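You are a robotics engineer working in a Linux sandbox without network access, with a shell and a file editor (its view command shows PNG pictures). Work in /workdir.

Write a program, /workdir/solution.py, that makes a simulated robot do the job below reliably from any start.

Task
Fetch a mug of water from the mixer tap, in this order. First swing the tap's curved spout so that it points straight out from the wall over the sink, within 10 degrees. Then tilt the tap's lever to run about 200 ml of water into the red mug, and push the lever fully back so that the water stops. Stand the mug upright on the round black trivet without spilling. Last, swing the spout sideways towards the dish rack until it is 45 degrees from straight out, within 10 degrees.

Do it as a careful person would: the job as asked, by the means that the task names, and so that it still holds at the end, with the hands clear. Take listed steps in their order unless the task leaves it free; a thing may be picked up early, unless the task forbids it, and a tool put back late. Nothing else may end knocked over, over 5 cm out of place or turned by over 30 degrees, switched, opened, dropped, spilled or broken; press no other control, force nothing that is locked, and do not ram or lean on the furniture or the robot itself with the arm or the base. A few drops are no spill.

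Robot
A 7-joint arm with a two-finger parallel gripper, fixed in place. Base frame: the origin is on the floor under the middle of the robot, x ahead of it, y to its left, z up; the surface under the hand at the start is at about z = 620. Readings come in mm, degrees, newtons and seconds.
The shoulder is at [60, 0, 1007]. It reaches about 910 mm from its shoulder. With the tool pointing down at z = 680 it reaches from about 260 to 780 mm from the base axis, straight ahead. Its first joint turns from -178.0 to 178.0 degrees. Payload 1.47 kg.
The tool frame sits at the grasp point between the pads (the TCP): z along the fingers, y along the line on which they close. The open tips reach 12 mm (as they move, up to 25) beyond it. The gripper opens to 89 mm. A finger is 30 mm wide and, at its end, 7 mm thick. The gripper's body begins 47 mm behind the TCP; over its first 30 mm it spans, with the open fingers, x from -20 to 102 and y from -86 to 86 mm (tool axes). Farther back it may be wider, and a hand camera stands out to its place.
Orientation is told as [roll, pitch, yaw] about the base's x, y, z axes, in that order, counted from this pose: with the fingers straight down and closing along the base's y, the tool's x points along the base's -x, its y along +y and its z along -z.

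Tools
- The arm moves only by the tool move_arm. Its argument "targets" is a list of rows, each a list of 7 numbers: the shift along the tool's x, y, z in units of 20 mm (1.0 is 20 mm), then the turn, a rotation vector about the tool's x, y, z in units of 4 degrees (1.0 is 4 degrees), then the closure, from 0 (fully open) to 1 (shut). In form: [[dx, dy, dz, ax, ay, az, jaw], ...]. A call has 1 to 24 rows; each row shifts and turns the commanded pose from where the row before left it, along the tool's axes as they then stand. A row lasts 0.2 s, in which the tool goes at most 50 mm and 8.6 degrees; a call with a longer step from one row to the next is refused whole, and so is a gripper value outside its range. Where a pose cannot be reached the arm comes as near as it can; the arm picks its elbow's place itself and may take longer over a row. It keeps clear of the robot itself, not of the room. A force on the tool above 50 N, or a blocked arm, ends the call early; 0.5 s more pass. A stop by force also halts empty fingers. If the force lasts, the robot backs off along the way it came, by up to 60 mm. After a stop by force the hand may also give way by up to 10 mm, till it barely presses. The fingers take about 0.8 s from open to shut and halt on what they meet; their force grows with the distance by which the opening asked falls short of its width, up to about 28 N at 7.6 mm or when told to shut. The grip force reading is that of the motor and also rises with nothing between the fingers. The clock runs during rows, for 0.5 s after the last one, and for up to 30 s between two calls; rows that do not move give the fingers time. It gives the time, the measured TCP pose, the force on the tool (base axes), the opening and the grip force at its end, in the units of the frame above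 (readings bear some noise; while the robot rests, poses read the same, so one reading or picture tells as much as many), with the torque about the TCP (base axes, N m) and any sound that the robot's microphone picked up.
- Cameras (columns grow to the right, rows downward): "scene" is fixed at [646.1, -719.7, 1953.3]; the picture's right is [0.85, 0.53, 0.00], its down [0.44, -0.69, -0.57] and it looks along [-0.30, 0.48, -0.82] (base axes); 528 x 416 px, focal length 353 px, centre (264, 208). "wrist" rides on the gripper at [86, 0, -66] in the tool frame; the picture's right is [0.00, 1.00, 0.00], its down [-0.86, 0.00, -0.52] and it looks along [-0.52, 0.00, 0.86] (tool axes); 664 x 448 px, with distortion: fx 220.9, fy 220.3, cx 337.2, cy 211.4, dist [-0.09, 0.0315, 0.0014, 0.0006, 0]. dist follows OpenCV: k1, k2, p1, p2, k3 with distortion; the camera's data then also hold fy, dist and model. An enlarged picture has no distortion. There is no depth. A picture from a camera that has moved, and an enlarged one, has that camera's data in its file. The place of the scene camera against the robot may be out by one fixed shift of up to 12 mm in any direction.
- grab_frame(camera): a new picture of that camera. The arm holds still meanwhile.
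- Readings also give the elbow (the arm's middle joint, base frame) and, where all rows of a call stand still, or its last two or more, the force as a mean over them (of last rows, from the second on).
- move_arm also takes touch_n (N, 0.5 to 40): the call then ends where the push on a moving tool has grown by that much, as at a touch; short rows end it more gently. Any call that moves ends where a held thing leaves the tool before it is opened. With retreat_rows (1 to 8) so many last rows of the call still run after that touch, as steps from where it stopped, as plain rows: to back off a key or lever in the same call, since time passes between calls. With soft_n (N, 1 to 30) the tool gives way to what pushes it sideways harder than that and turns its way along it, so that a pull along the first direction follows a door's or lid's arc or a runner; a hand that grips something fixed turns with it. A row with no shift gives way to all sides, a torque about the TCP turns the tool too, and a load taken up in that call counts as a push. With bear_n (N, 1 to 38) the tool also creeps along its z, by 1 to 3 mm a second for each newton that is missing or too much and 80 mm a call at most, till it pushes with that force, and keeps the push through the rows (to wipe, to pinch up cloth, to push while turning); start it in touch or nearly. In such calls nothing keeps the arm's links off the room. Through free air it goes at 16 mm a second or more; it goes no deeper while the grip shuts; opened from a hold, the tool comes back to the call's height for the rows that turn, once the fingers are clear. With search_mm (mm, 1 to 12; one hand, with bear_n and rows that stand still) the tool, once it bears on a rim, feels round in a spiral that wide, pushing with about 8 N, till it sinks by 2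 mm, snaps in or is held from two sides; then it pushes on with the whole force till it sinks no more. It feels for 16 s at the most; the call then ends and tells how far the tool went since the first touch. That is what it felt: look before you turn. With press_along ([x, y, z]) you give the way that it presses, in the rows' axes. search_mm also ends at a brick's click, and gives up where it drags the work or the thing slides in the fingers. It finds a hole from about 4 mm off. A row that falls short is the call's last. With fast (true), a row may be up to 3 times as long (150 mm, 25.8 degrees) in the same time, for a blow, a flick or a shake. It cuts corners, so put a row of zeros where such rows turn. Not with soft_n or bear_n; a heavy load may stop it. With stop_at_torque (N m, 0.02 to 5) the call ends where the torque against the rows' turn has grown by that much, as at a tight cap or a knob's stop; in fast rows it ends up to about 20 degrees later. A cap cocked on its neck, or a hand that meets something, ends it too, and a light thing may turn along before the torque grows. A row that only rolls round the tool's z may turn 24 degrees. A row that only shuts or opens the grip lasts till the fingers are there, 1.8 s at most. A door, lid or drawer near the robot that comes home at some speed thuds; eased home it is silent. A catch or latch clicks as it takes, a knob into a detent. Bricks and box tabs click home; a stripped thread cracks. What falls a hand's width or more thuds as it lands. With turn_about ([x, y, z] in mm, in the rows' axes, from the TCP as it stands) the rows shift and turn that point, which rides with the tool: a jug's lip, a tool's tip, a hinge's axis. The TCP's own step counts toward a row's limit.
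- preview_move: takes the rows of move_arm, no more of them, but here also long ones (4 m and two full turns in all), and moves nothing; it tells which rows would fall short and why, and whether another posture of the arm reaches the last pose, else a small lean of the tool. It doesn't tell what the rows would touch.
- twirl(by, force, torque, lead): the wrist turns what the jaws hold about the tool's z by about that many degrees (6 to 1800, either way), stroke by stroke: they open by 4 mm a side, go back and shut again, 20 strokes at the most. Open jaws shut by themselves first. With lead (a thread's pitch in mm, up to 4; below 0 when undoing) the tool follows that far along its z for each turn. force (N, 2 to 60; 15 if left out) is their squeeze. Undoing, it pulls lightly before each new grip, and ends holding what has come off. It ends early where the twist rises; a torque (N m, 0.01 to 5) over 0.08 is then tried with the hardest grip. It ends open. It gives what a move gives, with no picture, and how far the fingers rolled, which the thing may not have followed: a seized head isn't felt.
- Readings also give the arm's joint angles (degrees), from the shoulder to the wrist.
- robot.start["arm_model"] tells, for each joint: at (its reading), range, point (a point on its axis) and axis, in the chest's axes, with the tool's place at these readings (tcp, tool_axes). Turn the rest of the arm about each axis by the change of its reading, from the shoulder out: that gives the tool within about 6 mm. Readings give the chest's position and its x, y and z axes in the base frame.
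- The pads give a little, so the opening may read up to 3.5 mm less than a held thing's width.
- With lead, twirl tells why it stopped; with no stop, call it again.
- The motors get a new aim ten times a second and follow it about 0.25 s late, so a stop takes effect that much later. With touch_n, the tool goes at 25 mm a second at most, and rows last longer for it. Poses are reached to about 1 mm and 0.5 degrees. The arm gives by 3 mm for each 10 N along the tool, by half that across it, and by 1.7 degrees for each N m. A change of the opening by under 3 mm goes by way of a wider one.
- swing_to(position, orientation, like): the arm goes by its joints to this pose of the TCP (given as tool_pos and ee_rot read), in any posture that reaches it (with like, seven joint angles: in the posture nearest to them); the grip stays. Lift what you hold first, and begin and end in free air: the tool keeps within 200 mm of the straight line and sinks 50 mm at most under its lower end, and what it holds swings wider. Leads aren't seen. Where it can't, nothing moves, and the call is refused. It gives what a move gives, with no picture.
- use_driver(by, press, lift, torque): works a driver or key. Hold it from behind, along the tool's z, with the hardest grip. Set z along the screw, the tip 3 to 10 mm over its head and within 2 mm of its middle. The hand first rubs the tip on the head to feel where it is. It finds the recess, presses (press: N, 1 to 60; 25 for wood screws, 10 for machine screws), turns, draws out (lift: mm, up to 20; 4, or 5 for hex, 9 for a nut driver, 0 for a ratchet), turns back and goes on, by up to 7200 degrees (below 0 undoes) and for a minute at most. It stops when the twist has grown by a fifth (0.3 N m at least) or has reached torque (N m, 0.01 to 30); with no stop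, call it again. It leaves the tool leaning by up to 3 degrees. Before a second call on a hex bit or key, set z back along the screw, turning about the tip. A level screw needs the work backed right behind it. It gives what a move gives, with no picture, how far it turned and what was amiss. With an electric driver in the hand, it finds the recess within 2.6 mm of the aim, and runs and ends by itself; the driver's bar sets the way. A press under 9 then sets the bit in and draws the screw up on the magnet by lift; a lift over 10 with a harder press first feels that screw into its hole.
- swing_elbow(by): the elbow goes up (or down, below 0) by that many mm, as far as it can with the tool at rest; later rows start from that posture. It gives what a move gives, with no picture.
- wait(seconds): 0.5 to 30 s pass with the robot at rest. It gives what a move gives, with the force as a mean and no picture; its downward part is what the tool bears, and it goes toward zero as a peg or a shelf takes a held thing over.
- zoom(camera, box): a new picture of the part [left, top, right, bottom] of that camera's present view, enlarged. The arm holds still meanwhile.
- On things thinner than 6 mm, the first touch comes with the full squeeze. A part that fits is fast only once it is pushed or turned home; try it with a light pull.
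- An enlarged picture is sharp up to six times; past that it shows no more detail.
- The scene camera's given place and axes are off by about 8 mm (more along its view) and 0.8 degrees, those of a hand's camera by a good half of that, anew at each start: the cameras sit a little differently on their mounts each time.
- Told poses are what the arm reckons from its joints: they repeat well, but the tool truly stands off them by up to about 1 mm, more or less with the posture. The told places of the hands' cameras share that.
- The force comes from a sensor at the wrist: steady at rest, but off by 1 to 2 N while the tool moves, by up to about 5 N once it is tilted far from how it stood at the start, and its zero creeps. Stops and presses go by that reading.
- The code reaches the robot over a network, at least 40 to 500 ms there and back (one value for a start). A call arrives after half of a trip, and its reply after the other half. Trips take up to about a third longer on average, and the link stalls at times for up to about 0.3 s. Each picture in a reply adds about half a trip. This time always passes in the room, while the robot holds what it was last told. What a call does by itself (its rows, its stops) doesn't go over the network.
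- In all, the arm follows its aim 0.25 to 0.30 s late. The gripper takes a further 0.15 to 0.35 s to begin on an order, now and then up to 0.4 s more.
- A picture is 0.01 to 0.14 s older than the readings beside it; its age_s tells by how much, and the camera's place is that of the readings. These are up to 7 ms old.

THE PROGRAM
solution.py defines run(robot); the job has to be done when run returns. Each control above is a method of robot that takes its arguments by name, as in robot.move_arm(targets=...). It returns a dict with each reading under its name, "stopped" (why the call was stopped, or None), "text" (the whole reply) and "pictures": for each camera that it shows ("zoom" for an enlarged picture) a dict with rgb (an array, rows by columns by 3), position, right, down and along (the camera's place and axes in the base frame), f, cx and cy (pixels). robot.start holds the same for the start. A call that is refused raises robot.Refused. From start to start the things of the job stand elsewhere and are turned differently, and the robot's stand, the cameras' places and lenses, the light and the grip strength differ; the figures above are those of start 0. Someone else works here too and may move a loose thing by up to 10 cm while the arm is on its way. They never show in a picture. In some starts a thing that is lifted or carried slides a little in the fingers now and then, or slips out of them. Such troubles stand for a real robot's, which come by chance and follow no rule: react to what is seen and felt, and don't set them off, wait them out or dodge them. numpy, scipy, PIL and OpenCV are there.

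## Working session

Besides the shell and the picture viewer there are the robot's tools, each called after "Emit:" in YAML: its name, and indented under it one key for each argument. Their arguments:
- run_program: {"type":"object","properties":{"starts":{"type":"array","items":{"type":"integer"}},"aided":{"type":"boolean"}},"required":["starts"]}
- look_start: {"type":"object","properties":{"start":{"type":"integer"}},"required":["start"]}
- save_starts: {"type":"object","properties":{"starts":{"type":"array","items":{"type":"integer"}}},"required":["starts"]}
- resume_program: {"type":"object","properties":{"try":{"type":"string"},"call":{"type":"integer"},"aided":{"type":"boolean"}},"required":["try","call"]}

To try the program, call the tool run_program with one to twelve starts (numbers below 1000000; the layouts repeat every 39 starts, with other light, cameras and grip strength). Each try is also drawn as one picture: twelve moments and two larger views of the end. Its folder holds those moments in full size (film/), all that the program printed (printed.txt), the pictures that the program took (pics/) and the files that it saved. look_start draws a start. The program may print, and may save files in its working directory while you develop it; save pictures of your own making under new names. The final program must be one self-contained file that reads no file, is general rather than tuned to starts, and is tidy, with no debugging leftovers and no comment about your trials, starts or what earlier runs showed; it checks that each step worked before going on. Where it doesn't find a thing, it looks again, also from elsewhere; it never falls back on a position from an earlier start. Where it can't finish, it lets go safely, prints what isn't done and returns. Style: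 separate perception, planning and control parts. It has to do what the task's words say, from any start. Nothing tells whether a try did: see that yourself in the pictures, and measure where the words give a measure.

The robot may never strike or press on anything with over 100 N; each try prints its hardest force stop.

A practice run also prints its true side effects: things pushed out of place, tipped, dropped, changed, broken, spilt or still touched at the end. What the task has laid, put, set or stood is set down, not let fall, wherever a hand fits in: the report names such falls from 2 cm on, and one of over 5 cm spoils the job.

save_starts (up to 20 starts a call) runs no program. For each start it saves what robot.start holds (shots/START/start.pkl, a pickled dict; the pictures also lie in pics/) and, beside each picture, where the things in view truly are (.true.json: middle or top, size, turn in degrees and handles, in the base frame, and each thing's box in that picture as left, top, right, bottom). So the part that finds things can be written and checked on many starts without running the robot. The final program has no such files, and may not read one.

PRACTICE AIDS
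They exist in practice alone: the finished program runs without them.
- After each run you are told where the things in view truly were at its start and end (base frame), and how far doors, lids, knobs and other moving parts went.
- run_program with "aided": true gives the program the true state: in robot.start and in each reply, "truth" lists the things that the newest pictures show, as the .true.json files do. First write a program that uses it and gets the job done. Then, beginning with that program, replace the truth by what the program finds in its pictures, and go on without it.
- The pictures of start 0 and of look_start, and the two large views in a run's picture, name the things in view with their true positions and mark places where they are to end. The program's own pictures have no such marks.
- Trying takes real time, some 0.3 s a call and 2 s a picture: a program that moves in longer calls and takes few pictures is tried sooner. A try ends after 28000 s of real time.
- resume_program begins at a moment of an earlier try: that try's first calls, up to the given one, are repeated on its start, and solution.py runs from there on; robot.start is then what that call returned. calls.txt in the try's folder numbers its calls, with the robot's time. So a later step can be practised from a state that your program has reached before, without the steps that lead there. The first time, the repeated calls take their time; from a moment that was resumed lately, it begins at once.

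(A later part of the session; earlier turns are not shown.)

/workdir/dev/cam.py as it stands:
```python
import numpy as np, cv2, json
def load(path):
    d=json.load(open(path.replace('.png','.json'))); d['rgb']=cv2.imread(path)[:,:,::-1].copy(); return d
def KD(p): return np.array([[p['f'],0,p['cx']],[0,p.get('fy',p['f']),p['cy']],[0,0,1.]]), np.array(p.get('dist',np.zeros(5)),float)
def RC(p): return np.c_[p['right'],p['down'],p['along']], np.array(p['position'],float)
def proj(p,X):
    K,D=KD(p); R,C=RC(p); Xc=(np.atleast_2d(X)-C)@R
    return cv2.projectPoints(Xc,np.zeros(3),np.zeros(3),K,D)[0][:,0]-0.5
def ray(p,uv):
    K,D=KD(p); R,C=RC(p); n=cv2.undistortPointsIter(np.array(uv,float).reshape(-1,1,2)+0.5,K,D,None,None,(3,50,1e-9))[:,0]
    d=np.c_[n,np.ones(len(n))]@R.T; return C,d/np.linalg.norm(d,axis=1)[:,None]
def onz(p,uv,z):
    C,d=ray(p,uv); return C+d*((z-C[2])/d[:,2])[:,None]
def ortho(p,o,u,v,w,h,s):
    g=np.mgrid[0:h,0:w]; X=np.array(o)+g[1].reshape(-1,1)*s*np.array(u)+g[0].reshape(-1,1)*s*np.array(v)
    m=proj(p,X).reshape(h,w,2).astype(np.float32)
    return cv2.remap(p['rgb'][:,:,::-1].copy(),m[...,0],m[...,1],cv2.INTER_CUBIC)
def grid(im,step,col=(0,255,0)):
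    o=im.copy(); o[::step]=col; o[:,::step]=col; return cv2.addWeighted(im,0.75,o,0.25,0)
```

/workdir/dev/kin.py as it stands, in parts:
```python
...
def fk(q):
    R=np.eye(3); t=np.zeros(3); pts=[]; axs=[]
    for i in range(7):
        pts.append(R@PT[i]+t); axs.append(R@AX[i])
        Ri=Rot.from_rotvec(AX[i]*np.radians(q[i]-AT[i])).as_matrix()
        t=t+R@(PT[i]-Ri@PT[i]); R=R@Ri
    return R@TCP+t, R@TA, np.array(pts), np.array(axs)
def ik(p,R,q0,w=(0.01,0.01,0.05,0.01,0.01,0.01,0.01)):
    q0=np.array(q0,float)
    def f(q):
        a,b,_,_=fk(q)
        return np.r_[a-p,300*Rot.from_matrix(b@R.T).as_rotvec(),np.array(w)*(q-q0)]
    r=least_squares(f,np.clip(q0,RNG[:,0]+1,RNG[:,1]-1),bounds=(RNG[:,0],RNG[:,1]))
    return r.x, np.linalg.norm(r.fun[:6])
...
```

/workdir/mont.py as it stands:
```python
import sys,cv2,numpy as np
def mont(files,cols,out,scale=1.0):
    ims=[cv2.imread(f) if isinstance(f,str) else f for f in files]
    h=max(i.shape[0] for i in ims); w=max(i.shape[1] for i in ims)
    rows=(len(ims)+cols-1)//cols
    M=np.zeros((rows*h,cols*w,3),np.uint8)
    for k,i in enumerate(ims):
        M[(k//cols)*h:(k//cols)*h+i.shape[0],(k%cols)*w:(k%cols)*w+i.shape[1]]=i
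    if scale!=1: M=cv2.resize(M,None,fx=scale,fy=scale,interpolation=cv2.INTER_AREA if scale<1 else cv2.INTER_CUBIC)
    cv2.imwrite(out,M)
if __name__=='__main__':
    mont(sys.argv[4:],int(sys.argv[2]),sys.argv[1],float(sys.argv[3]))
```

View /workdir/view/a.png

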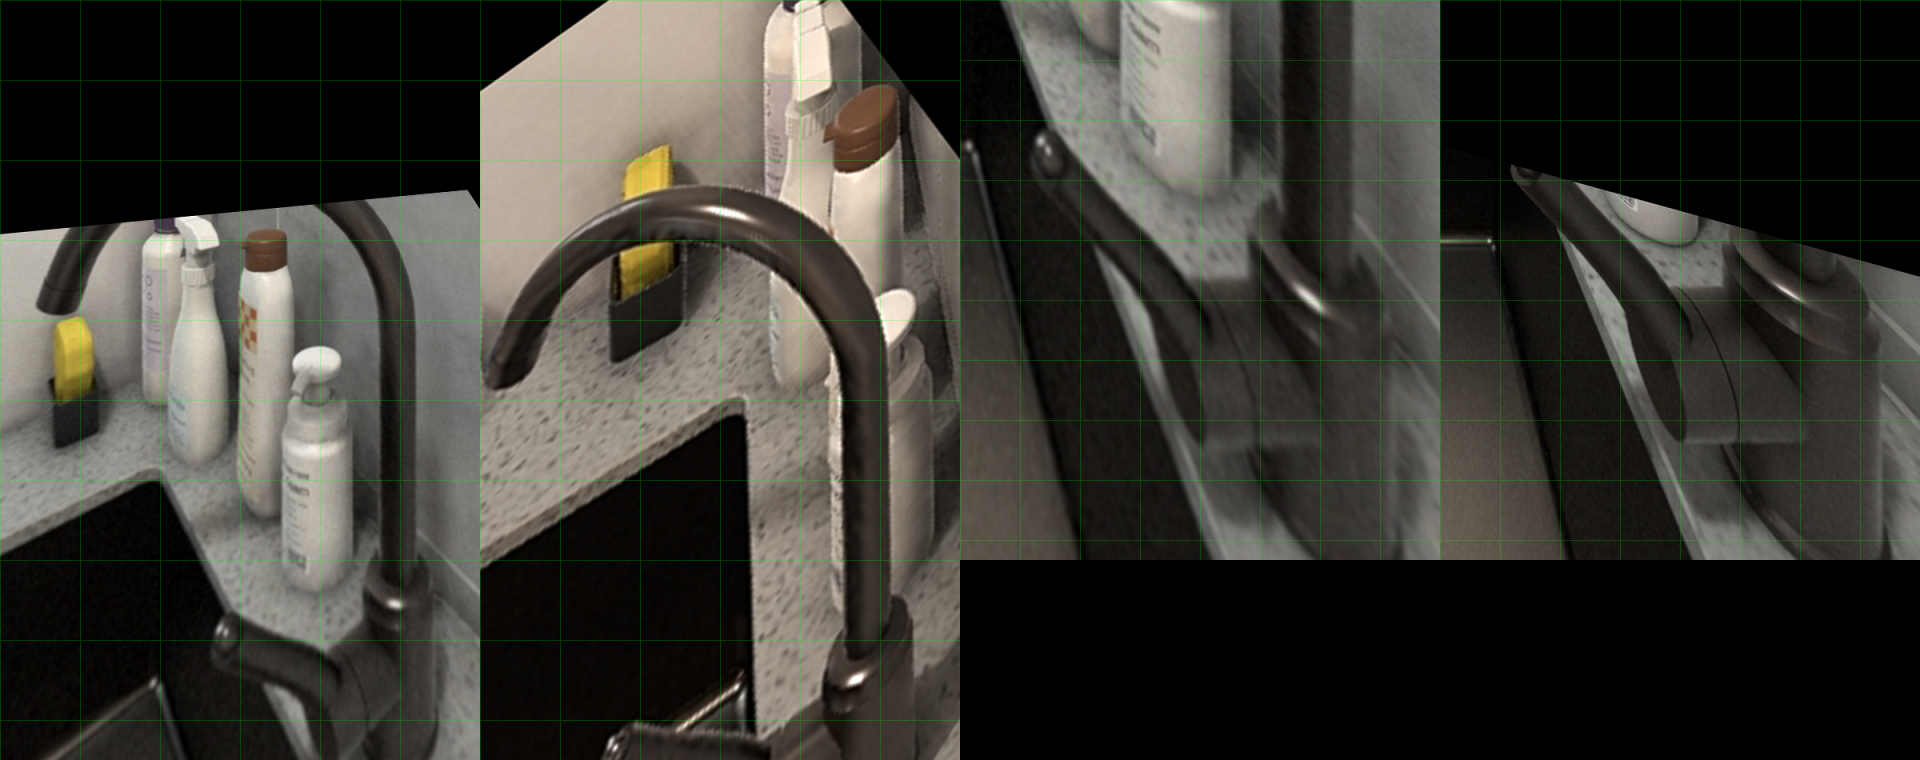

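View /workdir/view/b.png

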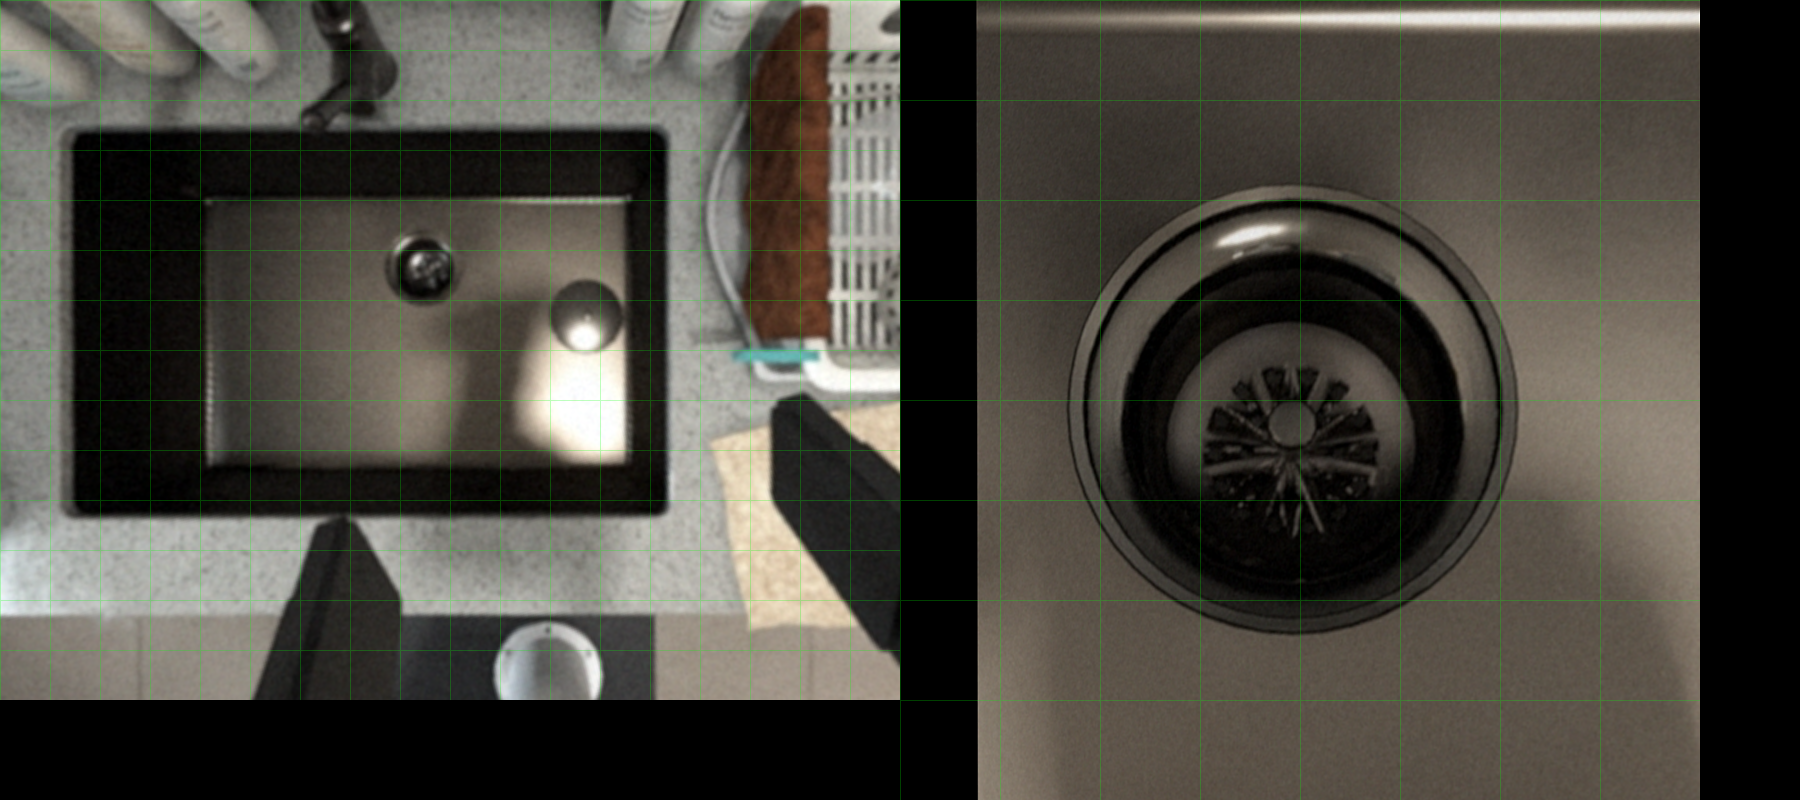

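```bash
cd /workdir && cat > dev/base.py <<'E'
import numpy as np, pickle
from scipy.spatial.transform import Rotation as Rot
np.set_printoptions(precision=1,suppress=True,linewidth=170)
R0=np.diag([-1.,1,-1]); UP=np.array([0,0,1.])
def rpy(R): return Rot.from_matrix(R@R0).as_euler('xyz',degrees=True)
def from_rpy(e): return Rot.from_euler('xyz',e,degrees=True).as_matrix()@R0
def frame(z,x):
    z=np.array(z,float); z/=np.linalg.norm(z); x=np.array(x,float); x-=z*(x@z); x/=np.linalg.norm(x)
    return np.c_[x,np.cross(z,x),z]
def hd(a): return np.array([np.cos(np.radians(a)),np.sin(np.radians(a)),0])
def down(a): return frame([0,0,-1],hd(a))
def fwd(a,dip): return frame(hd(a)*np.cos(np.radians(dip))-UP*np.sin(np.radians(dip)),hd(a)*np.sin(np.radians(dip))+UP*np.cos(np.radians(dip)))
class A:
    def __init__(s,robot): s.r=robot; s.last=robot.start; s.jaw=0.; s.log=[]; s.th={}; s.rec('start',robot.start)
    def rec(s,n,r):
        if 'tool_pos' in r: s.last=r
        for t in r.get('truth') or []: s.th[t['name']]=t
        s.log.append((n,r,s.pose()))
        std={'stopped','text','t','tool_pos','ee_rot','wrist_force','wrist_torque','gripper_width','finger_force','joint angles','elbow','chest position','chest axes','truth','pictures',"joints allow a turn about the tool's z of",'arm_model'}
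        if 'tool_pos' in r: print(len(s.log)-1,n,r['t'],r['tool_pos'],r['ee_rot'],'F',r['wrist_force'],r['wrist_torque'],'w',r['gripper_width'],r['finger_force'],'q',[round(v) for v in r['joint angles']],r['stopped'],{k:v for k,v in r.items() if k not in std})
        return r
    def pose(s): return np.array(s.last['tool_pos'],float),from_rpy(s.last['ee_rot'])
    def swing(s,p,R,like): return s.rec('swing',s.r.swing_to(position=list(map(float,p)),orientation=list(map(float,rpy(R))),like=like))
    def rows(s,poses,start=None):
        p,R=start or s.pose(); out=[]
        for q,Q in poses:
            out.append([*map(float,R.T@(q-p)/20),*map(float,Rot.from_matrix(R.T@Q).as_rotvec(degrees=True)/4),s.jaw]); p,R=q,Q
        return out
    def run(s,rows,n='move',**k):
        for i in range(0,len(rows),24):
            r=s.rec(n,s.r.move_arm(targets=rows[i:i+24],**k))
            if r['stopped']: break
        return r
    def go(s,*way,step=40,turn=8,n='go',**k):
        p,R=s.pose(); P=[]
        for q,Q in way:
            q=np.array(q,float); Q=R if Q is None else Q; rv=Rot.from_matrix(R.T@Q).as_rotvec()
            m=int(max(1,np.ceil(np.linalg.norm(q-p)/step),np.ceil(np.degrees(np.linalg.norm(rv))/turn)))
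            P+=[(p+(q-p)*i/m,R@Rot.from_rotvec(rv*i/m).as_matrix()) for i in range(1,m+1)]; p,R=q,Q
        return s.run(s.rows(P),n,**k)
    def grip(s,j): s.jaw=j; return s.run([[0]*6+[j]]*3,'grip')
    def pic(s,c='wrist'): return s.rec('pic',s.r.grab_frame(camera=c))['pictures'][c]
    def zoom(s,box,c='wrist'): return s.rec('zoom',s.r.zoom(camera=c,box=box))['pictures']['zoom']
    def wait(s,t): return s.rec('wait',s.r.wait(seconds=t))
    def save(s): pickle.dump(s.log,open('log.pkl','wb'))
def spout_pose(piv,a,back=0):
    R=fwd(a,42); return np.r_[piv[:2],1153]-188*hd(a)-back*R[:,2],R
def lever_pose(piv,ang,back=0):
    h=np.r_[piv[0]-45,piv[1],898]; T=Rot.from_rotvec([0,-np.radians(ang),0]).as_matrix()
    l=np.array([-55,0,69.]); u=l/np.linalg.norm(l); a=np.radians(30)
    R=T@frame(np.cos(a)*np.array([0,1,0])-np.sin(a)*u,-u)
    return h+T@l-back*R[:,2],R
E
cat dev/base.py > solution.py; cat >> solution.py <<'E'
def run(robot):
    a=A(robot)
    try:
        piv=np.array(a.th['tap spout']['pivot'])
        a.swing([350,0,1280],fwd(10,45),[0,-40,0,110,0,70,0]); a.pic()
        a.go(([380,-100,1230],fwd(35,25))); a.pic()
        a.go(spout_pose(piv,-40,110)); a.pic()
        a.go(spout_pose(piv,-40),step=20); a.pic()
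        a.grip(1)
        a.go(*[spout_pose(piv,t) for t in np.linspace(-37.5,0,16)],n='spout'); 
        a.grip(0.3); a.go(spout_pose(piv,0,110)); a.pic()
        a.go(([480,-60,1150],fwd(80,15))); a.pic(); a.zoom([230,0,620,263])
        p,R=lever_pose(piv,0,120)
        a.go((p+[0,-40,60],R),(p,R)); a.pic()
        a.grip(0.5)
        a.go(lever_pose(piv,0),step=20); a.pic()
        cur=0
        for ang in (10,20,30):
            a.grip(1)
            a.go(*[lever_pose(piv,t) for t in np.linspace(cur,ang,5)[1:]],n='lever'); cur=ang
            a.pic(); print(a.th['tap lever']['now'])
            a.zoom([290,110,450,270],'scene')
            a.grip(.5); p,R=lever_pose(piv,ang,120); a.go((p,R)); 
            a.go((p+[0,-40,80],R),([480,-40,1050],fwd(90,15))); a.pic(); print(a.th['tap lever']['now'], list(a.th))
            a.go((p+[0,-40,80],R),(p,R)); a.go(lever_pose(piv,ang),step=20)
        a.grip(1)
        a.go(*[lever_pose(piv,t) for t in np.linspace(cur,0,7)[1:]],n='lever')
        a.go(lever_pose(piv,-2),n='lever'); a.wait(1); a.run([[0]*6+[1]]*3,'still')
        a.grip(.5); a.go(lever_pose(piv,0,120)); a.pic(); print(a.th['tap lever']['now'])
    finally: a.save()
E
python3 - <<'E'
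import sys; sys.path+=['dev']
from kin import *; from base import spout_pose,lever_pose
np.set_printoptions(precision=0,suppress=True,linewidth=150)
for piv in ([726,176],[726,76],[826,126]):
    q=np.array([0,-40,0,110,0,70,0])
    def t(n,p,R):
        global q
        q0=q.copy(); q0[2]=0
        q,e=ik(np.array(p,float),R,q0); _,_,P,_=fk(q); print(n,q,round(e,1),'elbow',P[3],'wrist',P[4],P[6])
    t('v1',[350,0,1280],fwd(10,45)); t('v2',[380,-100,1230],fwd(35,25))
    for a,b in((-40,110),(-40,0),(0,0),(0,110),(45,0),(45,110)): t(f'sp{a} {b}',*spout_pose(np.array(piv),a,b))
    t('side',np.r_[piv,0]+[-246,-236,1150],fwd(80,15)); t('side2',np.r_[piv,0]+[-246,-216,1050],fwd(90,15))
    q[6]=0
    for a,b in((0,120),(0,0),(30,0),(30,120)): t(f'lv{a} {b}',*lever_pose(piv,a,b))
E
```

```text
v1 [ -3. -59.  -3. 127.   9.  68. -15.] 0.0 elbow [-164.   10. 1203.] wrist [ 124.  -20. 1403.] [ 246.  -18. 1386.]
v2 [-48. -42.  -7. 132.  60.  88. -90.] 0.0 elbow [ -50.  111. 1260.] wrist [ 153. -166. 1334.] [ 269. -178. 1293.]
sp-40 110 [-117.  -84.    5.   54.  101.  128.   39.] 0.0 elbow [ 193.  253. 1090.] wrist [ 318.  456. 1348.] [ 434.  421. 1327.]
sp-40 0 [-128. -101.    1.   75.  110.  127.   34.] 0.0 elbow [ 243.  235. 1000.] wrist [ 382.  409. 1271.] [ 497.  368. 1253.]
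sp0 0 [-123. -116.   15.  125.  119.  126.  -19.] 0.0 elbow [227. 232. 924.] wrist [ 306.  200. 1265.] [ 427.  176. 1253.]
sp0 110 [-128. -103.    1.  121.  111.  141.  -23.] 0.0 elbow [244. 233. 990.] wrist [ 226.  206. 1340.] [ 345.  176. 1327.]
sp45 0 [-155. -104.   32.  118.  175.  150.  -46.] 0.0 elbow [339.  99. 979.] wrist [ 400.  -73. 1279.] [ 514.  -36. 1253.]
sp45 110 [-164.  -90.   30.  112.  175.  162.  -46.] 0.0 elbow [ 349.   54. 1054.] wrist [ 342. -131. 1352.] [ 457.  -93. 1327.]
side [-160.  -75.   67.  112.  153.  178.  -93.] 0.0 elbow [ 338.   50. 1101.] wrist [ 364. -280. 1218.] [ 455. -202. 1189.]
side2 [-158.  -81.   73.  108.  119.  178. -137.] 0.0 elbow [ 345.   62. 1068.] wrist [ 428. -264. 1167.] [ 480. -185. 1089.]
lv0 120 [-135. -103.   69.  125.  175.  151.   56.] 0.0 elbow [300. 169. 959.] wrist [ 439. -120. 1100.] [ 542.  -58. 1073.]
lv0 0 [-120. -107.   75.  123.  175.  133.   56.] 0.0 elbow [246. 221. 935.] wrist [ 477.  -16. 1053.] [ 579.   46. 1026.]
lv30 0 [-106.  -96.   93.  136.  175.  124.   15.] 0.1 elbow [190. 266. 974.] wrist [418.  -1. 981.] [529.  46. 958.]
lv30 120 [-120.  -84.   88.  143.  152.  142.   -2.] 0.0 elbow [ 250.  227. 1040.] wrist [ 368. -104. 1024.] [473. -58. 980.]
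v1 [ -3. -59.  -3. 127.   9.  68. -15.] 0.0 elbow [-164.   10. 1203.] wrist [ 124.  -20. 1403.] [ 246.  -18. 1386.]
v2 [-48. -42.  -7. 132.  60.  88. -90.] 0.0 elbow [ -50.  111. 1260.] wrist [ 153. -166. 1334.] [ 269. -178. 1293.]
sp-40 110 [-121.  -96.    5.   81.   93.  127.   20.] 0.0 elbow [ 216.  253. 1030.] wrist [ 326.  378. 1339.] [ 434.  321. 1327.]
sp-40 0 [-134. -110.    1.   94.  108.  128.   20.] 0.0 elbow [266. 209. 957.] wrist [ 388.  325. 1265.] [ 497.  268. 1253.]
sp0 0 [-139. -116.   13.  132.  128.  135.  -27.] 0.0 elbow [283. 179. 924.] wrist [ 309.  110. 1268.] [ 427.   76. 1253.]
sp0 110 [-145. -100.    0.  128.  118.  151.  -34.] 0.0 elbow [ 304.  171. 1005.] wrist [ 230.  118. 1345.] [ 345.   76. 1327.]
sp45 0 [-166.  -99.   37.  111.  175.  154.  -55.] 0.0 elbow [ 355.   42. 1004.] wrist [ 399. -163. 1286.] [ 514. -136. 1253.]
sp45 110 [-175.  -84.   37.  102.  170.  162.  -58.] 0.0 elbow [ 348.   -6. 1082.] wrist [ 341. -218. 1362.] [ 457. -193. 1327.]
side [-175.  -50.   89.   88.  100.  160. -128.] 6.0 elbow [ 287.  -33. 1196.] wrist [ 379. -366. 1259.] [ 452. -297. 1189.]
side2 [-175.  -66.   88.   87.   95.  166. -150.] 2.5 elbow [ 330.  -29. 1130.] wrist [ 441. -359. 1178.] [ 479. -282. 1089.]
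lv0 120 [-152. -100.   70.  116.  175.  158.   51.] 0.0 elbow [341.  92. 974.] wrist [ 440. -218. 1106.] [ 542. -158. 1072.]
lv0 0 [-135. -105.   74.  119.  175.  144.   51.] 0.0 elbow [299. 167. 945.] wrist [ 477. -114. 1059.] [ 579.  -54. 1026.]
lv30 0 [-123.  -97.   92.  133.  175.  138.   13.] 0.0 elbow [263. 214. 968.] wrist [ 418. -101.  983.] [529. -54. 958.]
lv30 120 [-141.  -93.   88.  135.  163.  156.    4.] 0.0 elbow [320. 144. 994.] wrist [ 365. -204. 1016.] [ 473. -158.  980.]
v1 [ -3. -59.  -3. 127.   9.  68. -15.] 0.0 elbow [-164.   10. 1203.] wrist [ 124.  -20. 1403.] [ 246.  -18. 1386.]
v2 [-48. -42.  -7. 132.  60.  88. -90.] 0.0 elbow [ -50.  111. 1260.] wrist [ 153. -166. 1334.] [ 269. -178. 1293.]
sp-40 110 [-129.  -79.    5.   44.  112.  120.   42.] 0.0 elbow [ 240.  212. 1115.] wrist [ 417.  403. 1350.] [ 534.  371. 1327.]
sp-40 0 [-139.  -96.    1.   62.  122.  119.   38.] 0.0 elbow [ 286.  192. 1031.] wrist [ 481.  354. 1274.] [ 597.  318. 1253.]
sp0 0 [-148. -116.   10.  115.  146.  127.   -9.] 0.0 elbow [307. 144. 925.] wrist [ 404.  138. 1262.] [ 527.  126. 1253.]
sp0 110 [-151. -104.    0.  117.  144.  142.  -10.] 0.0 elbow [321. 142. 985.] wrist [ 323.  140. 1336.] [ 445.  126. 1327.]
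sp45 0 [-164.  -97.   36.   93.  175.  136.  -51.] 0.0 elbow [ 353.   54. 1013.] wrist [ 499. -117. 1283.] [ 614.  -86. 1253.]
sp45 110 [-172.  -85.   35.   89.  175.  146.  -51.] 0.0 elbow [ 350.   11. 1073.] wrist [ 441. -175. 1356.] [ 557. -143. 1327.]
side [-175.  -78.   74.   84.  174.  163.  -80.] 0.1 elbow [ 346.  -26. 1084.] wrist [ 464. -335. 1201.] [ 555. -252. 1189.]
side2 [-174.  -88.   76.   83.  175.  168.  -91.] 0.0 elbow [ 356.  -21. 1030.] wrist [ 504. -328. 1116.] [ 580. -235. 1089.]
lv0 120 [-152.  -98.   69.   97.  175.  140.   54.] 0.0 elbow [341.  95. 985.] wrist [ 539. -169. 1103.] [ 642. -108. 1072.]
lv0 0 [-140. -102.   73.   96.  175.  126.   54.] 0.0 elbow [314. 148. 962.] wrist [ 577.  -65. 1056.] [ 679.   -4. 1026.]
lv30 0 [-126.  -96.   90.  113.  175.  121.   15.] 0.1 elbow [275. 203. 975.] wrist [518. -51. 980.] [629.  -4. 958.]
lv30 120 [-137.  -97.   87.  120.  175.  139.   15.] 0.0 elbow [309. 160. 975.] wrist [ 462. -155. 1002.] [ 573. -108.  980.]
```

Emit:
run_program:
  starts: [0]
  aided: true

```text
start 0: the program crashed; ended at 0 s after 1 calls; force stops 0; side effects: none; picture: runs/004_start0/film.png
truly, at the start (base frame, mm): tap spout middle [665.0, 227.0, 1127.0], turned to -40.0 degrees (shut 0.0, open 60.0); mug middle [235.0, -477.0, 893.0], turned -179.0 degrees; trivet top [290.0, -630.0, 864.0], turned -90.0 degrees; peg jaw middle [440.0, -175.0, 965.0], turned to -1.8 degrees (shut -12.0, open 22.0); clothes peg middle [440.0, -176.0, 950.0], turned -90.0 degrees
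truly, at the end (base frame, mm): tap spout middle [665.0, 227.0, 1127.0], turned to -40.0 degrees (shut 0.0, open 60.0); mug middle [235.0, -477.0, 893.0], turned -179.0 degrees; trivet top [290.0, -630.0, 864.0], turned -90.0 degrees; peg jaw middle [440.0, -175.0, 965.0], turned to -1.8 degrees (shut -12.0, open 22.0); clothes peg middle [440.0, -176.0, 950.0], turned -90.0 degrees
truly, parts that move: tap spout turns from 0 (shut) to 60 (open) degrees: -40 at the start, -40 to -40 on the way, -40 at the end; peg jaw turns from -12 (shut) to 22 (open) degrees: -1.8 at the start, -1.8 to -1.8 on the way, -1.8 at the end
0 start 0.0 [320.5, -1.6, 1318.8] [0.0, 0.0, 0.0] F [0.0, 0.0, 0.0] [0.0, 0.0, 0.0] w 88.7 0.1 q [87, -34, -35, 70, -28, 135, -144] None {}
Traceback (most recent call last):
  File "solution.py", line 57, in run
    a.swing([350,0,1280],fwd(10,45),[0,-40,0,110,0,70,0]); a.pic()
    ~~~~~~~^^^^^^^^^^^^^^^^^^^^^^^^^^^^^^^^^^^^^^^^^^^^^^
  File "solution.py", line 23, in swing
    def swing(s,p,R,like): return s.rec('swing',s.r.swing_to(position=list(map(float,p)),orientation=list(map(float,rpy(R))),like=like))
                                                ~~~~~~~~~~~~^^^^^^^^^^^^^^^^^^^^^^^^^^^^^^^^^^^^^^^^^^^^^^^^^^^^^^^^^^^^^^^^^^^^^^^^^^^
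Refused: it found no way there; nothing moved
```

```bash
cd /workdir && python3 - <<'E'
import sys; sys.path+=['dev','.']
from cam import *
for i,uv in ((1,(733-528,192)),(4,(697-528,636-416)),(13,(578-528,1110-832)),(5,(1160-1056,671-416))):
    print(i,onz(load(f'shots/{i}/pics/000_scene.png'),[uv],742))
E
sed -i 's/a.swing(\[350,0,1280\],fwd(10,45),\[0,-40,0,110,0,70,0\]); a.pic()/a.swing([400,0,1260],fwd(0,75),[0,-25,0,100,0,90,0]); a.pic()/; s/a.go((\[380,-100,1230\],fwd(35,25))); a.pic()/a.go(([440,-80,1250],fwd(40,30))); a.pic()/' solution.py; grep -n "swing(\[\|440,-80" solution.py
```

```text
1 [[-72.10327259 130.62369571 742.        ]]
4 [[-114.3545392   120.84566703  742.        ]]
13 [[-106.95556839  141.39519862  742.        ]]
5 [[-93.89606548 164.53000088 742.        ]]
57:        a.swing([400,0,1260],fwd(0,75),[0,-25,0,100,0,90,0]); a.pic()
58:        a.go(([440,-80,1250],fwd(40,30))); a.pic()
```

Emit:
run_program:
  starts: [0]
  aided: true

```text
start 0: the program ran to its end; ended at 107 s after 59 calls; force stops 0; side effects: none; picture: runs/005_start0/film.png
truly, at the start (base frame, mm): tap spout middle [665.0, 227.0, 1127.0], turned to -40.0 degrees (shut 0.0, open 60.0); mug middle [235.0, -477.0, 893.0], turned -179.0 degrees; trivet top [290.0, -630.0, 864.0], turned -90.0 degrees; peg jaw middle [440.0, -175.0, 965.0], turned to -1.8 degrees (shut -12.0, open 22.0); clothes peg middle [440.0, -176.0, 950.0], turned -90.0 degrees
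truly, at the end (base frame, mm): tap spout middle [647.0, 176.0, 1127.0], turned to -0.1 degrees (shut 0.0, open 60.0); mug middle [235.0, -477.0, 893.0], turned -179.0 degrees; trivet top [290.0, -630.0, 864.0], turned -90.0 degrees; tap lever middle [664.0, 176.0, 916.0], turned to 0.0 degrees (shut 0.0, open 30.0); hand soap pump middle [749.0, -87.0, 1008.0], slid to -0.0 (shut 0.0, open 12.0); hand soap middle [751.0, -86.0, 914.0], turned -98.0 degrees; dish soap pump middle [743.0, 296.0, 1008.0], slid to -0.0 (shut 0.0, open 12.0); bottle wash pump middle [744.0, -153.0, 1008.0], slid to -0.0 (shut 0.0, open 12.0); dish soap middle [745.0, 297.0, 914.0], turned -90.0 degrees; bottle wash middle [746.0, -153.0, 914.0], turned -85.0 degrees; brown cloth middle [569.0, -217.0, 926.0], its own corners [[443.0, -245.0, 901.0], [693.0, -235.0, 903.0], [691.0, -203.0, 870.0], [446.0, -219.0, 874.0]], 25% lying open; peg jaw middle [427.0, -201.0, 965.0], turned to -1.9 degrees (shut -12.0, open 22.0); clothes peg middle [427.0, -202.0, 950.0], turned -87.0 degrees; scouring cream middle [745.0, 387.0, 966.0], turned -98.0 degrees; scouring cream flip cap middle [744.0, 387.0, 1091.0], turned to -0.0 degrees (shut 0.0, open 150.0); clear plastic tub middle [588.0, -314.0, 921.0], turned -88.0 degrees
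truly, parts that move: tap spout turns from 0 (shut) to 60 (open) degrees: -40 at the start, -40 to -0.1 on the way, -0.1 at the end; peg jaw turns from -12 (shut) to 22 (open) degrees: -1.8 at the start, -1.9 to -0.3 on the way, -1.9 at the end; hand soap pump slides from 0 (shut) to 12 (open) mm: -0 at the start, -0 to -0 on the way, -0 at the end; bottle wash pump slides from 0 (shut) to 12 (open) mm: -0 at the start, -0 to -0 on the way, -0 at the end; first sink socket switch turns from 0 (shut) to 16 (open) degrees: 0 at the start, 0 to 0 on the way, 0 at the end; scouring cream flip cap turns from 0 (shut) to 150 (open) degrees: -0 at the start, -0 to -0 on the way, -0 at the end; dish soap pump slides from 0 (shut) to 12 (open) mm: -0 at the start, -0 to -0 on the way, -0 at the end; tap lever turns from 0 (shut) to 30 (open) degrees: 0 at the start, 0 to 28.2 on the way, 0 at the end
-0.3, -0.3, -0.1] [0.01, -0.05, -0.04] w 44.5 0.1 q [111, -54, -100, 128, 81, 21, -42] None {'mean force': [-0.24, -0.17, -0.15]}
47 go 84.1 [539.2, 73.6, 949.3] [-78.0, -20.0, 147.8] F [-0.3, 0.0, 0.0] [0.01, -0.05, -0.05] w 44.5 0.1 q [84, -43, -94, 139, 67, 37, -26] None {}
48 go 88.4 [481.2, -42.0, 1049.8] [0.8, 75.2, -89.2] F [-0.1, -0.2, -0.1] [0.02, -0.03, -0.05] w 44.5 0.1 q [78, -65, -88, 114, 11, 78, -95] None {'the wrist leant on something, up to 4 N': ''}
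28.2 ['tap spout', 'mug', 'trivet', 'peg jaw', 'clothes peg', 'brown cloth', 'hand soap pump', 'bottle wash pump', 'clear plastic tub', 'first sink socket switch', 'dotted bowl', 'scouring cream flip cap', 'dish soap pump', 'scouring cream', 'lid', 'clear plastic bag', 'degreaser spray', 'tap lever', 'dish soap', 'yellow sponge', 'round cleaning brush', 'stain remover', 'spray trigger', 'sponge holder', 'hand soap', 'bottle wash', 'beige cloth', 'teaspoon', 'dish rack', 'sink plug', 'basket strainer']
50 go 93.2 [542.5, 72.4, 951.7] [-78.8, -18.5, 148.3] F [-0.2, -0.4, -0.3] [0.05, -0.06, -0.03] w 44.5 0.1 q [85, -43, -95, 139, 67, 38, -28] None {}
51 go 95.2 [599.5, 175.6, 929.0] [-78.8, -18.6, 148.1] F [-0.1, -0.4, -0.2] [0.04, -0.05, 0.0] w 44.8 0.1 q [112, -54, -100, 128, 80, 21, -40] None {}
52 grip 97.3 [600.8, 175.6, 932.9] [-79.4, -17.7, 148.3] F [1.9, -0.8, 4.3] [0.03, -0.52, -0.01] w 18.1 27.7 q [111, -54, -100, 128, 81, 21, -42] None {'mean force': [1.06, -0.57, 2.66]}
53 lever 99.3 [626.7, 175.4, 966.9] [-59.3, -41.5, 138.1] F [1.9, -0.4, 4.2] [0.02, -1.09, -0.05] w 18.8 27.9 q [121, -34, -110, 118, 60, 35, 18] None {}
54 lever 100.3 [627.2, 175.5, 966.5] [-55.5, -44.2, 135.7] F [-2.5, -1.8, 1.9] [0.01, -1.28, -0.06] w 21.3 28.1 q [123, -34, -112, 117, 57, 37, 24] None {}
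55 wait 102.0 [627.2, 175.5, 966.5] [-55.4, -44.3, 135.6] F [-1.6, -1.5, 2.6] [0.05, -1.29, -0.01] w 21.3 28.2 q [123, -33, -112, 117, 57, 37, 24] None {'mean force': [-1.68, -1.46, 2.57]}
56 still 103.3 [627.2, 175.5, 966.5] [-55.4, -44.3, 135.6] F [-1.7, -1.3, 2.8] [0.02, -1.29, -0.04] w 21.3 28.1 q [123, -33, -112, 117, 57, 37, 24] None {'mean force': [-1.64, -1.42, 2.69]}
57 grip 105.3 [626.8, 176.3, 965.8] [-53.0, -45.7, 133.9] F [-0.2, -0.1, -0.1] [0.02, -0.05, -0.05] w 44.8 0.0 q [124, -33, -114, 116, 56, 38, 27] None {'mean force': [-0.54, -0.37, 0.54]}
58 go 106.8 [587.4, 72.6, 1013.0] [-58.2, -42.7, 137.2] F [-0.5, 0.2, 0.1] [-0.01, -0.04, -0.08] w 44.8 0.1 q [98, -21, -106, 121, 60, 56, 20] None {}
0.0
```

```bash
cd /workdir && cut -c1-260 runs/005_start0/printed.txt | head -36; ls runs/005_start0/pics | grep png | tr '\n' ' '
```

```text
0 start 0.0 [320.5, -1.6, 1318.8] [0.0, 0.0, 0.0] F [0.0, 0.0, 0.0] [0.0, 0.0, 0.0] w 88.7 0.1 q [87, -34, -35, 70, -28, 135, -144] None {}
1 swing 3.6 [399.9, 0.3, 1259.5] [-0.1, 14.9, -180.0] F [0.0, -0.2, 0.0] [0.02, -0.02, 0.01] w 88.7 0.0 q [0, -28, 0, 99, 0, 95, 0] None {}
3 go 6.3 [440.6, -80.2, 1250.0] [0.4, 60.0, -139.5] F [-0.1, -0.4, -0.1] [0.04, -0.06, 0.02] w 88.7 0.1 q [23, -49, -37, 125, 21, 58, -59] None {}
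5 go 10.3 [520.7, 348.7, 1227.9] [0.1, 47.9, 139.8] F [0.2, -0.7, -0.4] [0.02, -0.02, 0.04] w 88.7 0.0 q [-84, -48, 90, 58, 9, 91, 62] None {}
7 go 12.6 [581.5, 297.6, 1153.5] [-0.3, 48.0, 139.8] F [-0.3, -0.5, -0.4] [0.01, -0.08, 0.08] w 88.7 0.0 q [-81, -50, 89, 80, 10, 71, 61] None {}
9 grip 16.1 [582.0, 297.1, 1153.5] [-0.3, 48.0, 139.9] F [0.4, -0.5, -0.2] [-0.02, 0.06, 0.09] w 23.2 27.5 q [-81, -50, 89, 80, 10, 71, 61] None {'mean force': [0.3, -0.61, -0.24]}
10 spout 20.0 [537.7, 177.5, 1153.4] [-0.4, 48.0, 179.8] F [1.5, 0.4, 0.3] [0.06, -0.08, 0.12] w 23.2 28.3 q [-26, -33, 43, 130, 12, 29, 14] None {}
11 grip 22.0 [536.8, 176.7, 1153.3] [0.2, 48.3, -179.7] F [0.0, -0.5, -0.3] [0.03, -0.07, 0.04] w 61.9 0.0 q [-26, -33, 43, 130, 12, 29, 14] None {'mean force': [0.47, -0.26, -0.17]}
12 go 23.3 [456.5, 175.8, 1226.7] [-0.1, 47.9, 179.7] F [0.0, -0.4, -0.6] [0.03, -0.09, 0.04] w 61.9 0.1 q [-16, -46, 32, 127, 12, 47, 13] None {}
14 go 26.6 [479.9, -59.8, 1149.7] [-0.7, 75.1, -100.6] F [-0.9, -0.1, 0.1] [0.01, -0.07, -0.12] w 61.9 0.1 q [66, -50, -79, 112, 27, 79, -93] None {}
17 go 32.0 [588.9, 71.6, 1013.4] [-57.8, -42.5, 137.1] F [-0.4, -0.5, -0.3] [0.06, -0.06, -0.05] w 61.9 0.0 q [98, -22, -104, 121, 57, 55, 21] None {}
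19 grip 34.3 [588.7, 72.0, 1013.6] [-57.7, -42.4, 137.0] F [-0.3, -0.1, -0.3] [0.05, -0.06, -0.05] w 44.1 0.0 q [98, -22, -104, 121, 58, 55, 21] None {'mean force': [-0.2, -0.18, -0.27]}
20 go 36.5 [625.9, 176.3, 967.1] [-57.8, -42.6, 137.3] F [-0.1, -0.2, -0.4] [0.08, -0.07, -0.03] w 44.1 0.1 q [122, -34, -111, 118, 59, 36, 20] None {}
22 grip 38.7 [626.2, 176.4, 967.6] [-59.2, -41.7, 138.1] F [-2.0, -0.7, 2.1] [0.0, -0.87, -0.08] w 19.2 27.7 q [121, -34, -110, 118, 60, 35, 18] None {'mean force': [-0.73, -0.44, 0.41]}
23 lever 40.2 [617.9, 176.2, 960.1] [-66.1, -35.0, 142.3] F [4.5, 2.6, 5.9] [-0.05, -0.69, 0.03] w 18.1 27.6 q [117, -39, -105, 122, 66, 29, 2] None {}
7.2
26 grip 43.0 [617.9, 176.2, 960.0] [-66.3, -34.8, 142.4] F [0.1, -0.2, 0.0] [0.02, -0.03, 0.01] w 44.5 0.0 q [116, -39, -104, 122, 66, 29, 2] None {'mean force': [-0.14, -0.01, 0.13]}
27 go 44.9 [568.1, 70.7, 992.8] [-65.2, -36.1, 141.7] F [-0.2, -0.2, -0.1] [0.01, -0.05, -0.05] w 44.5 0.0 q [88, -28, -95, 129, 60, 48, 8] None {}
28 go 49.6 [480.8, -39.7, 1051.1] [-0.8, 75.0, -90.5] F [-0.5, 0.3, 0.1] [-0.01, -0.04, -0.07] w 44.5 0.0 q [78, -65, -87, 114, 10, 78, -95] None {}
7.3 ['tap spout', 'mug', 'trivet', 'peg jaw', 'clothes peg', 'brown cloth', 'hand soap pump', 'bottle wash pump', 'clear plastic tub', 'first sink socket switch', 'dotted bowl', 'scouring cream flip cap', 'dish soap pump', 'scouring cream', 'lid', 'clear plast
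30 go 54.8 [569.7, 72.0, 995.5] [-66.4, -35.2, 142.4] F [0.2, -0.5, -0.1] [0.03, -0.03, 0.02] w 44.8 0.0 q [88, -28, -95, 129, 61, 48, 6] None {}
31 go 56.7 [615.8, 176.2, 955.7] [-66.2, -34.8, 142.6] F [-0.4, 0.3, 0.0] [0.0, -0.05, -0.09] w 44.5 0.1 q [117, -38, -106, 123, 67, 30, 1] None {}
32 grip 58.8 [617.6, 176.3, 958.3] [-66.8, -34.1, 142.8] F [4.0, 0.8, 2.4] [0.01, -0.41, -0.02] w 18.1 28.1 q [117, -38, -105, 123, 67, 29, 0] None {'mean force': [2.29, 0.51, 1.31]}
33 lever 60.4 [607.9, 176.5, 946.3] [-73.3, -26.1, 145.9] F [9.9, 2.6, 4.1] [0.11, -0.79, 0.05] w 18.1 27.8 q [113, -46, -101, 126, 74, 23, -20] None {}
18.2
36 grip 63.2 [608.0, 176.5, 946.4] [-73.5, -26.0, 146.0] F [-0.2, 0.0, -0.1] [0.01, -0.05, -0.04] w 44.5 0.0 q [113, -46, -101, 126, 74, 23, -20] None {'mean force': [-0.11, -0.08, -0.08]}
37 go 64.9 [550.8, 71.5, 972.2] [-71.9, -28.1, 145.4] F [0.0, 0.1, -0.3] [0.04, -0.06, -0.04] w 44.8 0.0 q [84, -35, -92, 136, 63, 42, -8] None {}
38 go 69.5 [480.3, -41.0, 1051.1] [-0.6, 75.1, -90.5] F [-0.3, 0.1, 0.0] [0.01, -0.04, -0.06] w 44.5 0.0 q [78, -66, -87, 114, 9, 78, -94] None {}
18.1 ['tap spout', 'mug', 'trivet', 'peg jaw', 'clothes peg', 'brown cloth', 'hand soap pump', 'bottle wash pump', 'clear plastic tub', 'first sink socket switch', 'dotted bowl', 'scouring cream flip cap', 'dish soap pump', 'scouring cream', 'lid', 'clear plas
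40 go 74.3 [554.2, 72.4, 973.8] [-72.8, -27.1, 145.7] F [-0.4, -0.2, -0.4] [0.04, -0.07, -0.06] w 44.8 0.0 q [85, -36, -92, 135, 64, 41, -10] None {}
41 go 76.2 [606.3, 175.7, 944.2] [-73.0, -26.9, 146.1] F [0.0, -0.8, -0.4] [0.06, -0.05, 0.01] w 44.8 0.1 q [114, -45, -102, 126, 74, 25, -19] None {}
42 grip 78.2 [607.5, 175.9, 947.0] [-73.5, -26.2, 146.3] F [2.5, 0.0, 3.0] [0.07, -0.36, -0.06] w 18.1 28.2 q [113, -45, -101, 126, 75, 25, -20] None {'mean force': [1.44, -0.17, 1.91]}
43 lever 79.7 [600.0, 176.0, 933.2] [-79.3, -17.6, 148.3] F [4.5, 1.5, 5.7] [0.1, -0.63, 0.09] w 18.1 27.8 q [111, -54, -100, 128, 81, 21, -42] None {}
28.2
46 grip 82.5 [600.0, 176.0, 933.1] [-79.3, -17.4, 148.3] F [-0.3, -0.3, -0.1] [0.01, -0.05, -0.04] w 44.5 0.1 q [111, -54, -100, 128, 81, 21, -42] None {'mean force': [-0.24, -0.17, -0.15]}
47 go 84.1 [539.2, 73.6, 949.3] [-78.0, -20.0, 147.8] F [-0.3, 0.0, 0.0] [0.01, -0.05, -0.05] w 44.5 0.1 q [84, -43, -94, 139, 67, 37, -26] None {}
000_scene.png 000_wrist.png 002_wrist.png 005_wrist.png 007_wrist.png 010_wrist.png 016_wrist.png 019_wrist.png 020_zoom.png 023_wrist.png 026_wrist.png 030_wrist.png 031_zoom.png 036_wrist.png 043_wrist.png 044_zoom.png 049_wrist.png 055_wrist.png 056_zoom.png 062_wrist.png 075_wrist.png 
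```

View /workdir/runs/005_start0/film.png

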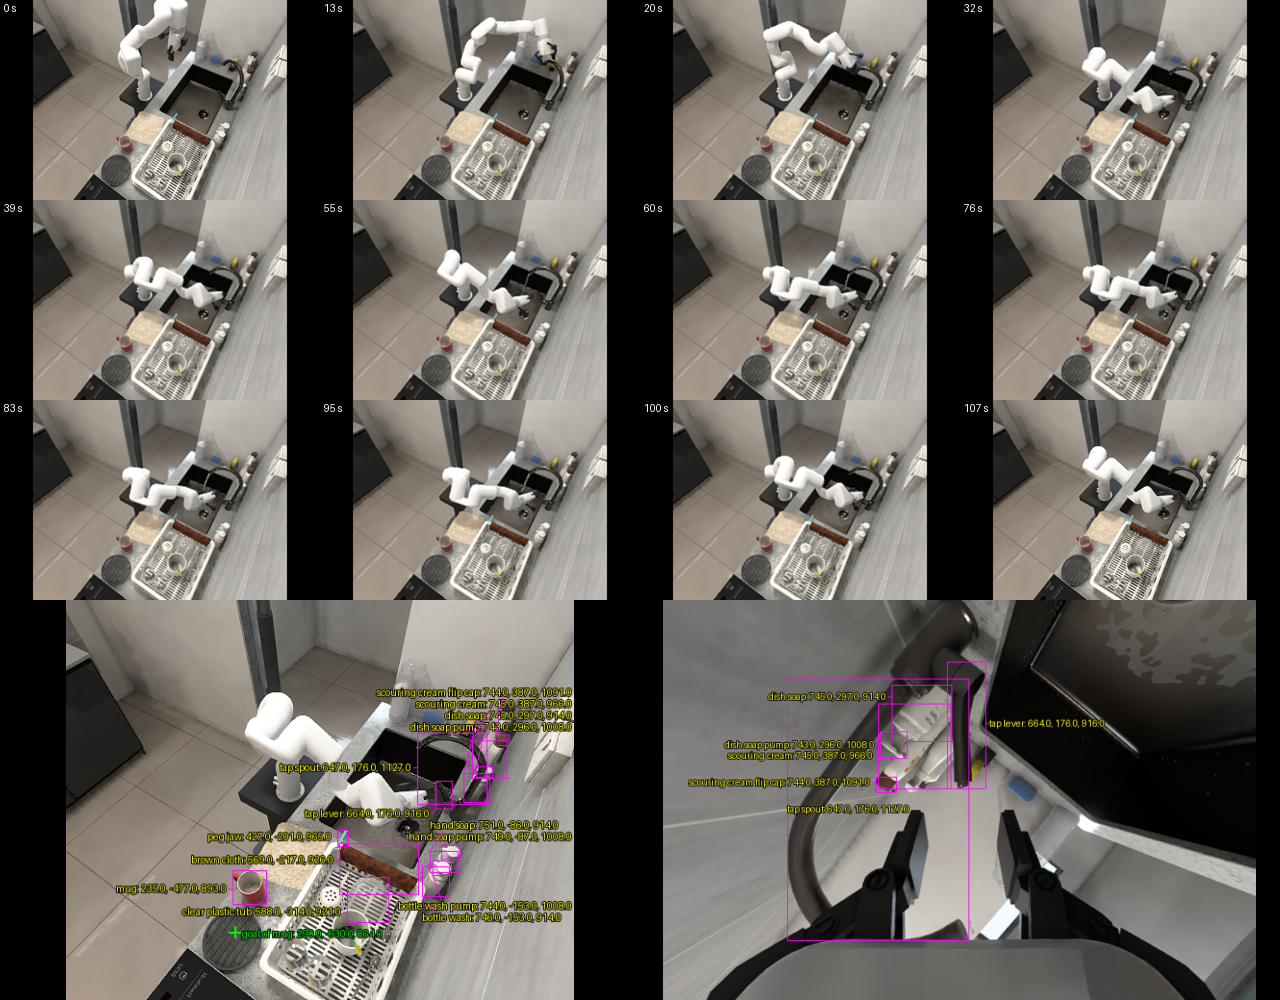

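```bash
cd /workdir && P=runs/005_start0/pics; python3 mont.py view/a.png 3 1 $P/002_wrist.png $P/005_wrist.png $P/007_wrist.png $P/019_wrist.png $P/036_wrist.png $P/049_wrist.png $P/062_wrist.png $P/043_wrist.png $P/044_zoom.png
```

```text
(no output)
```

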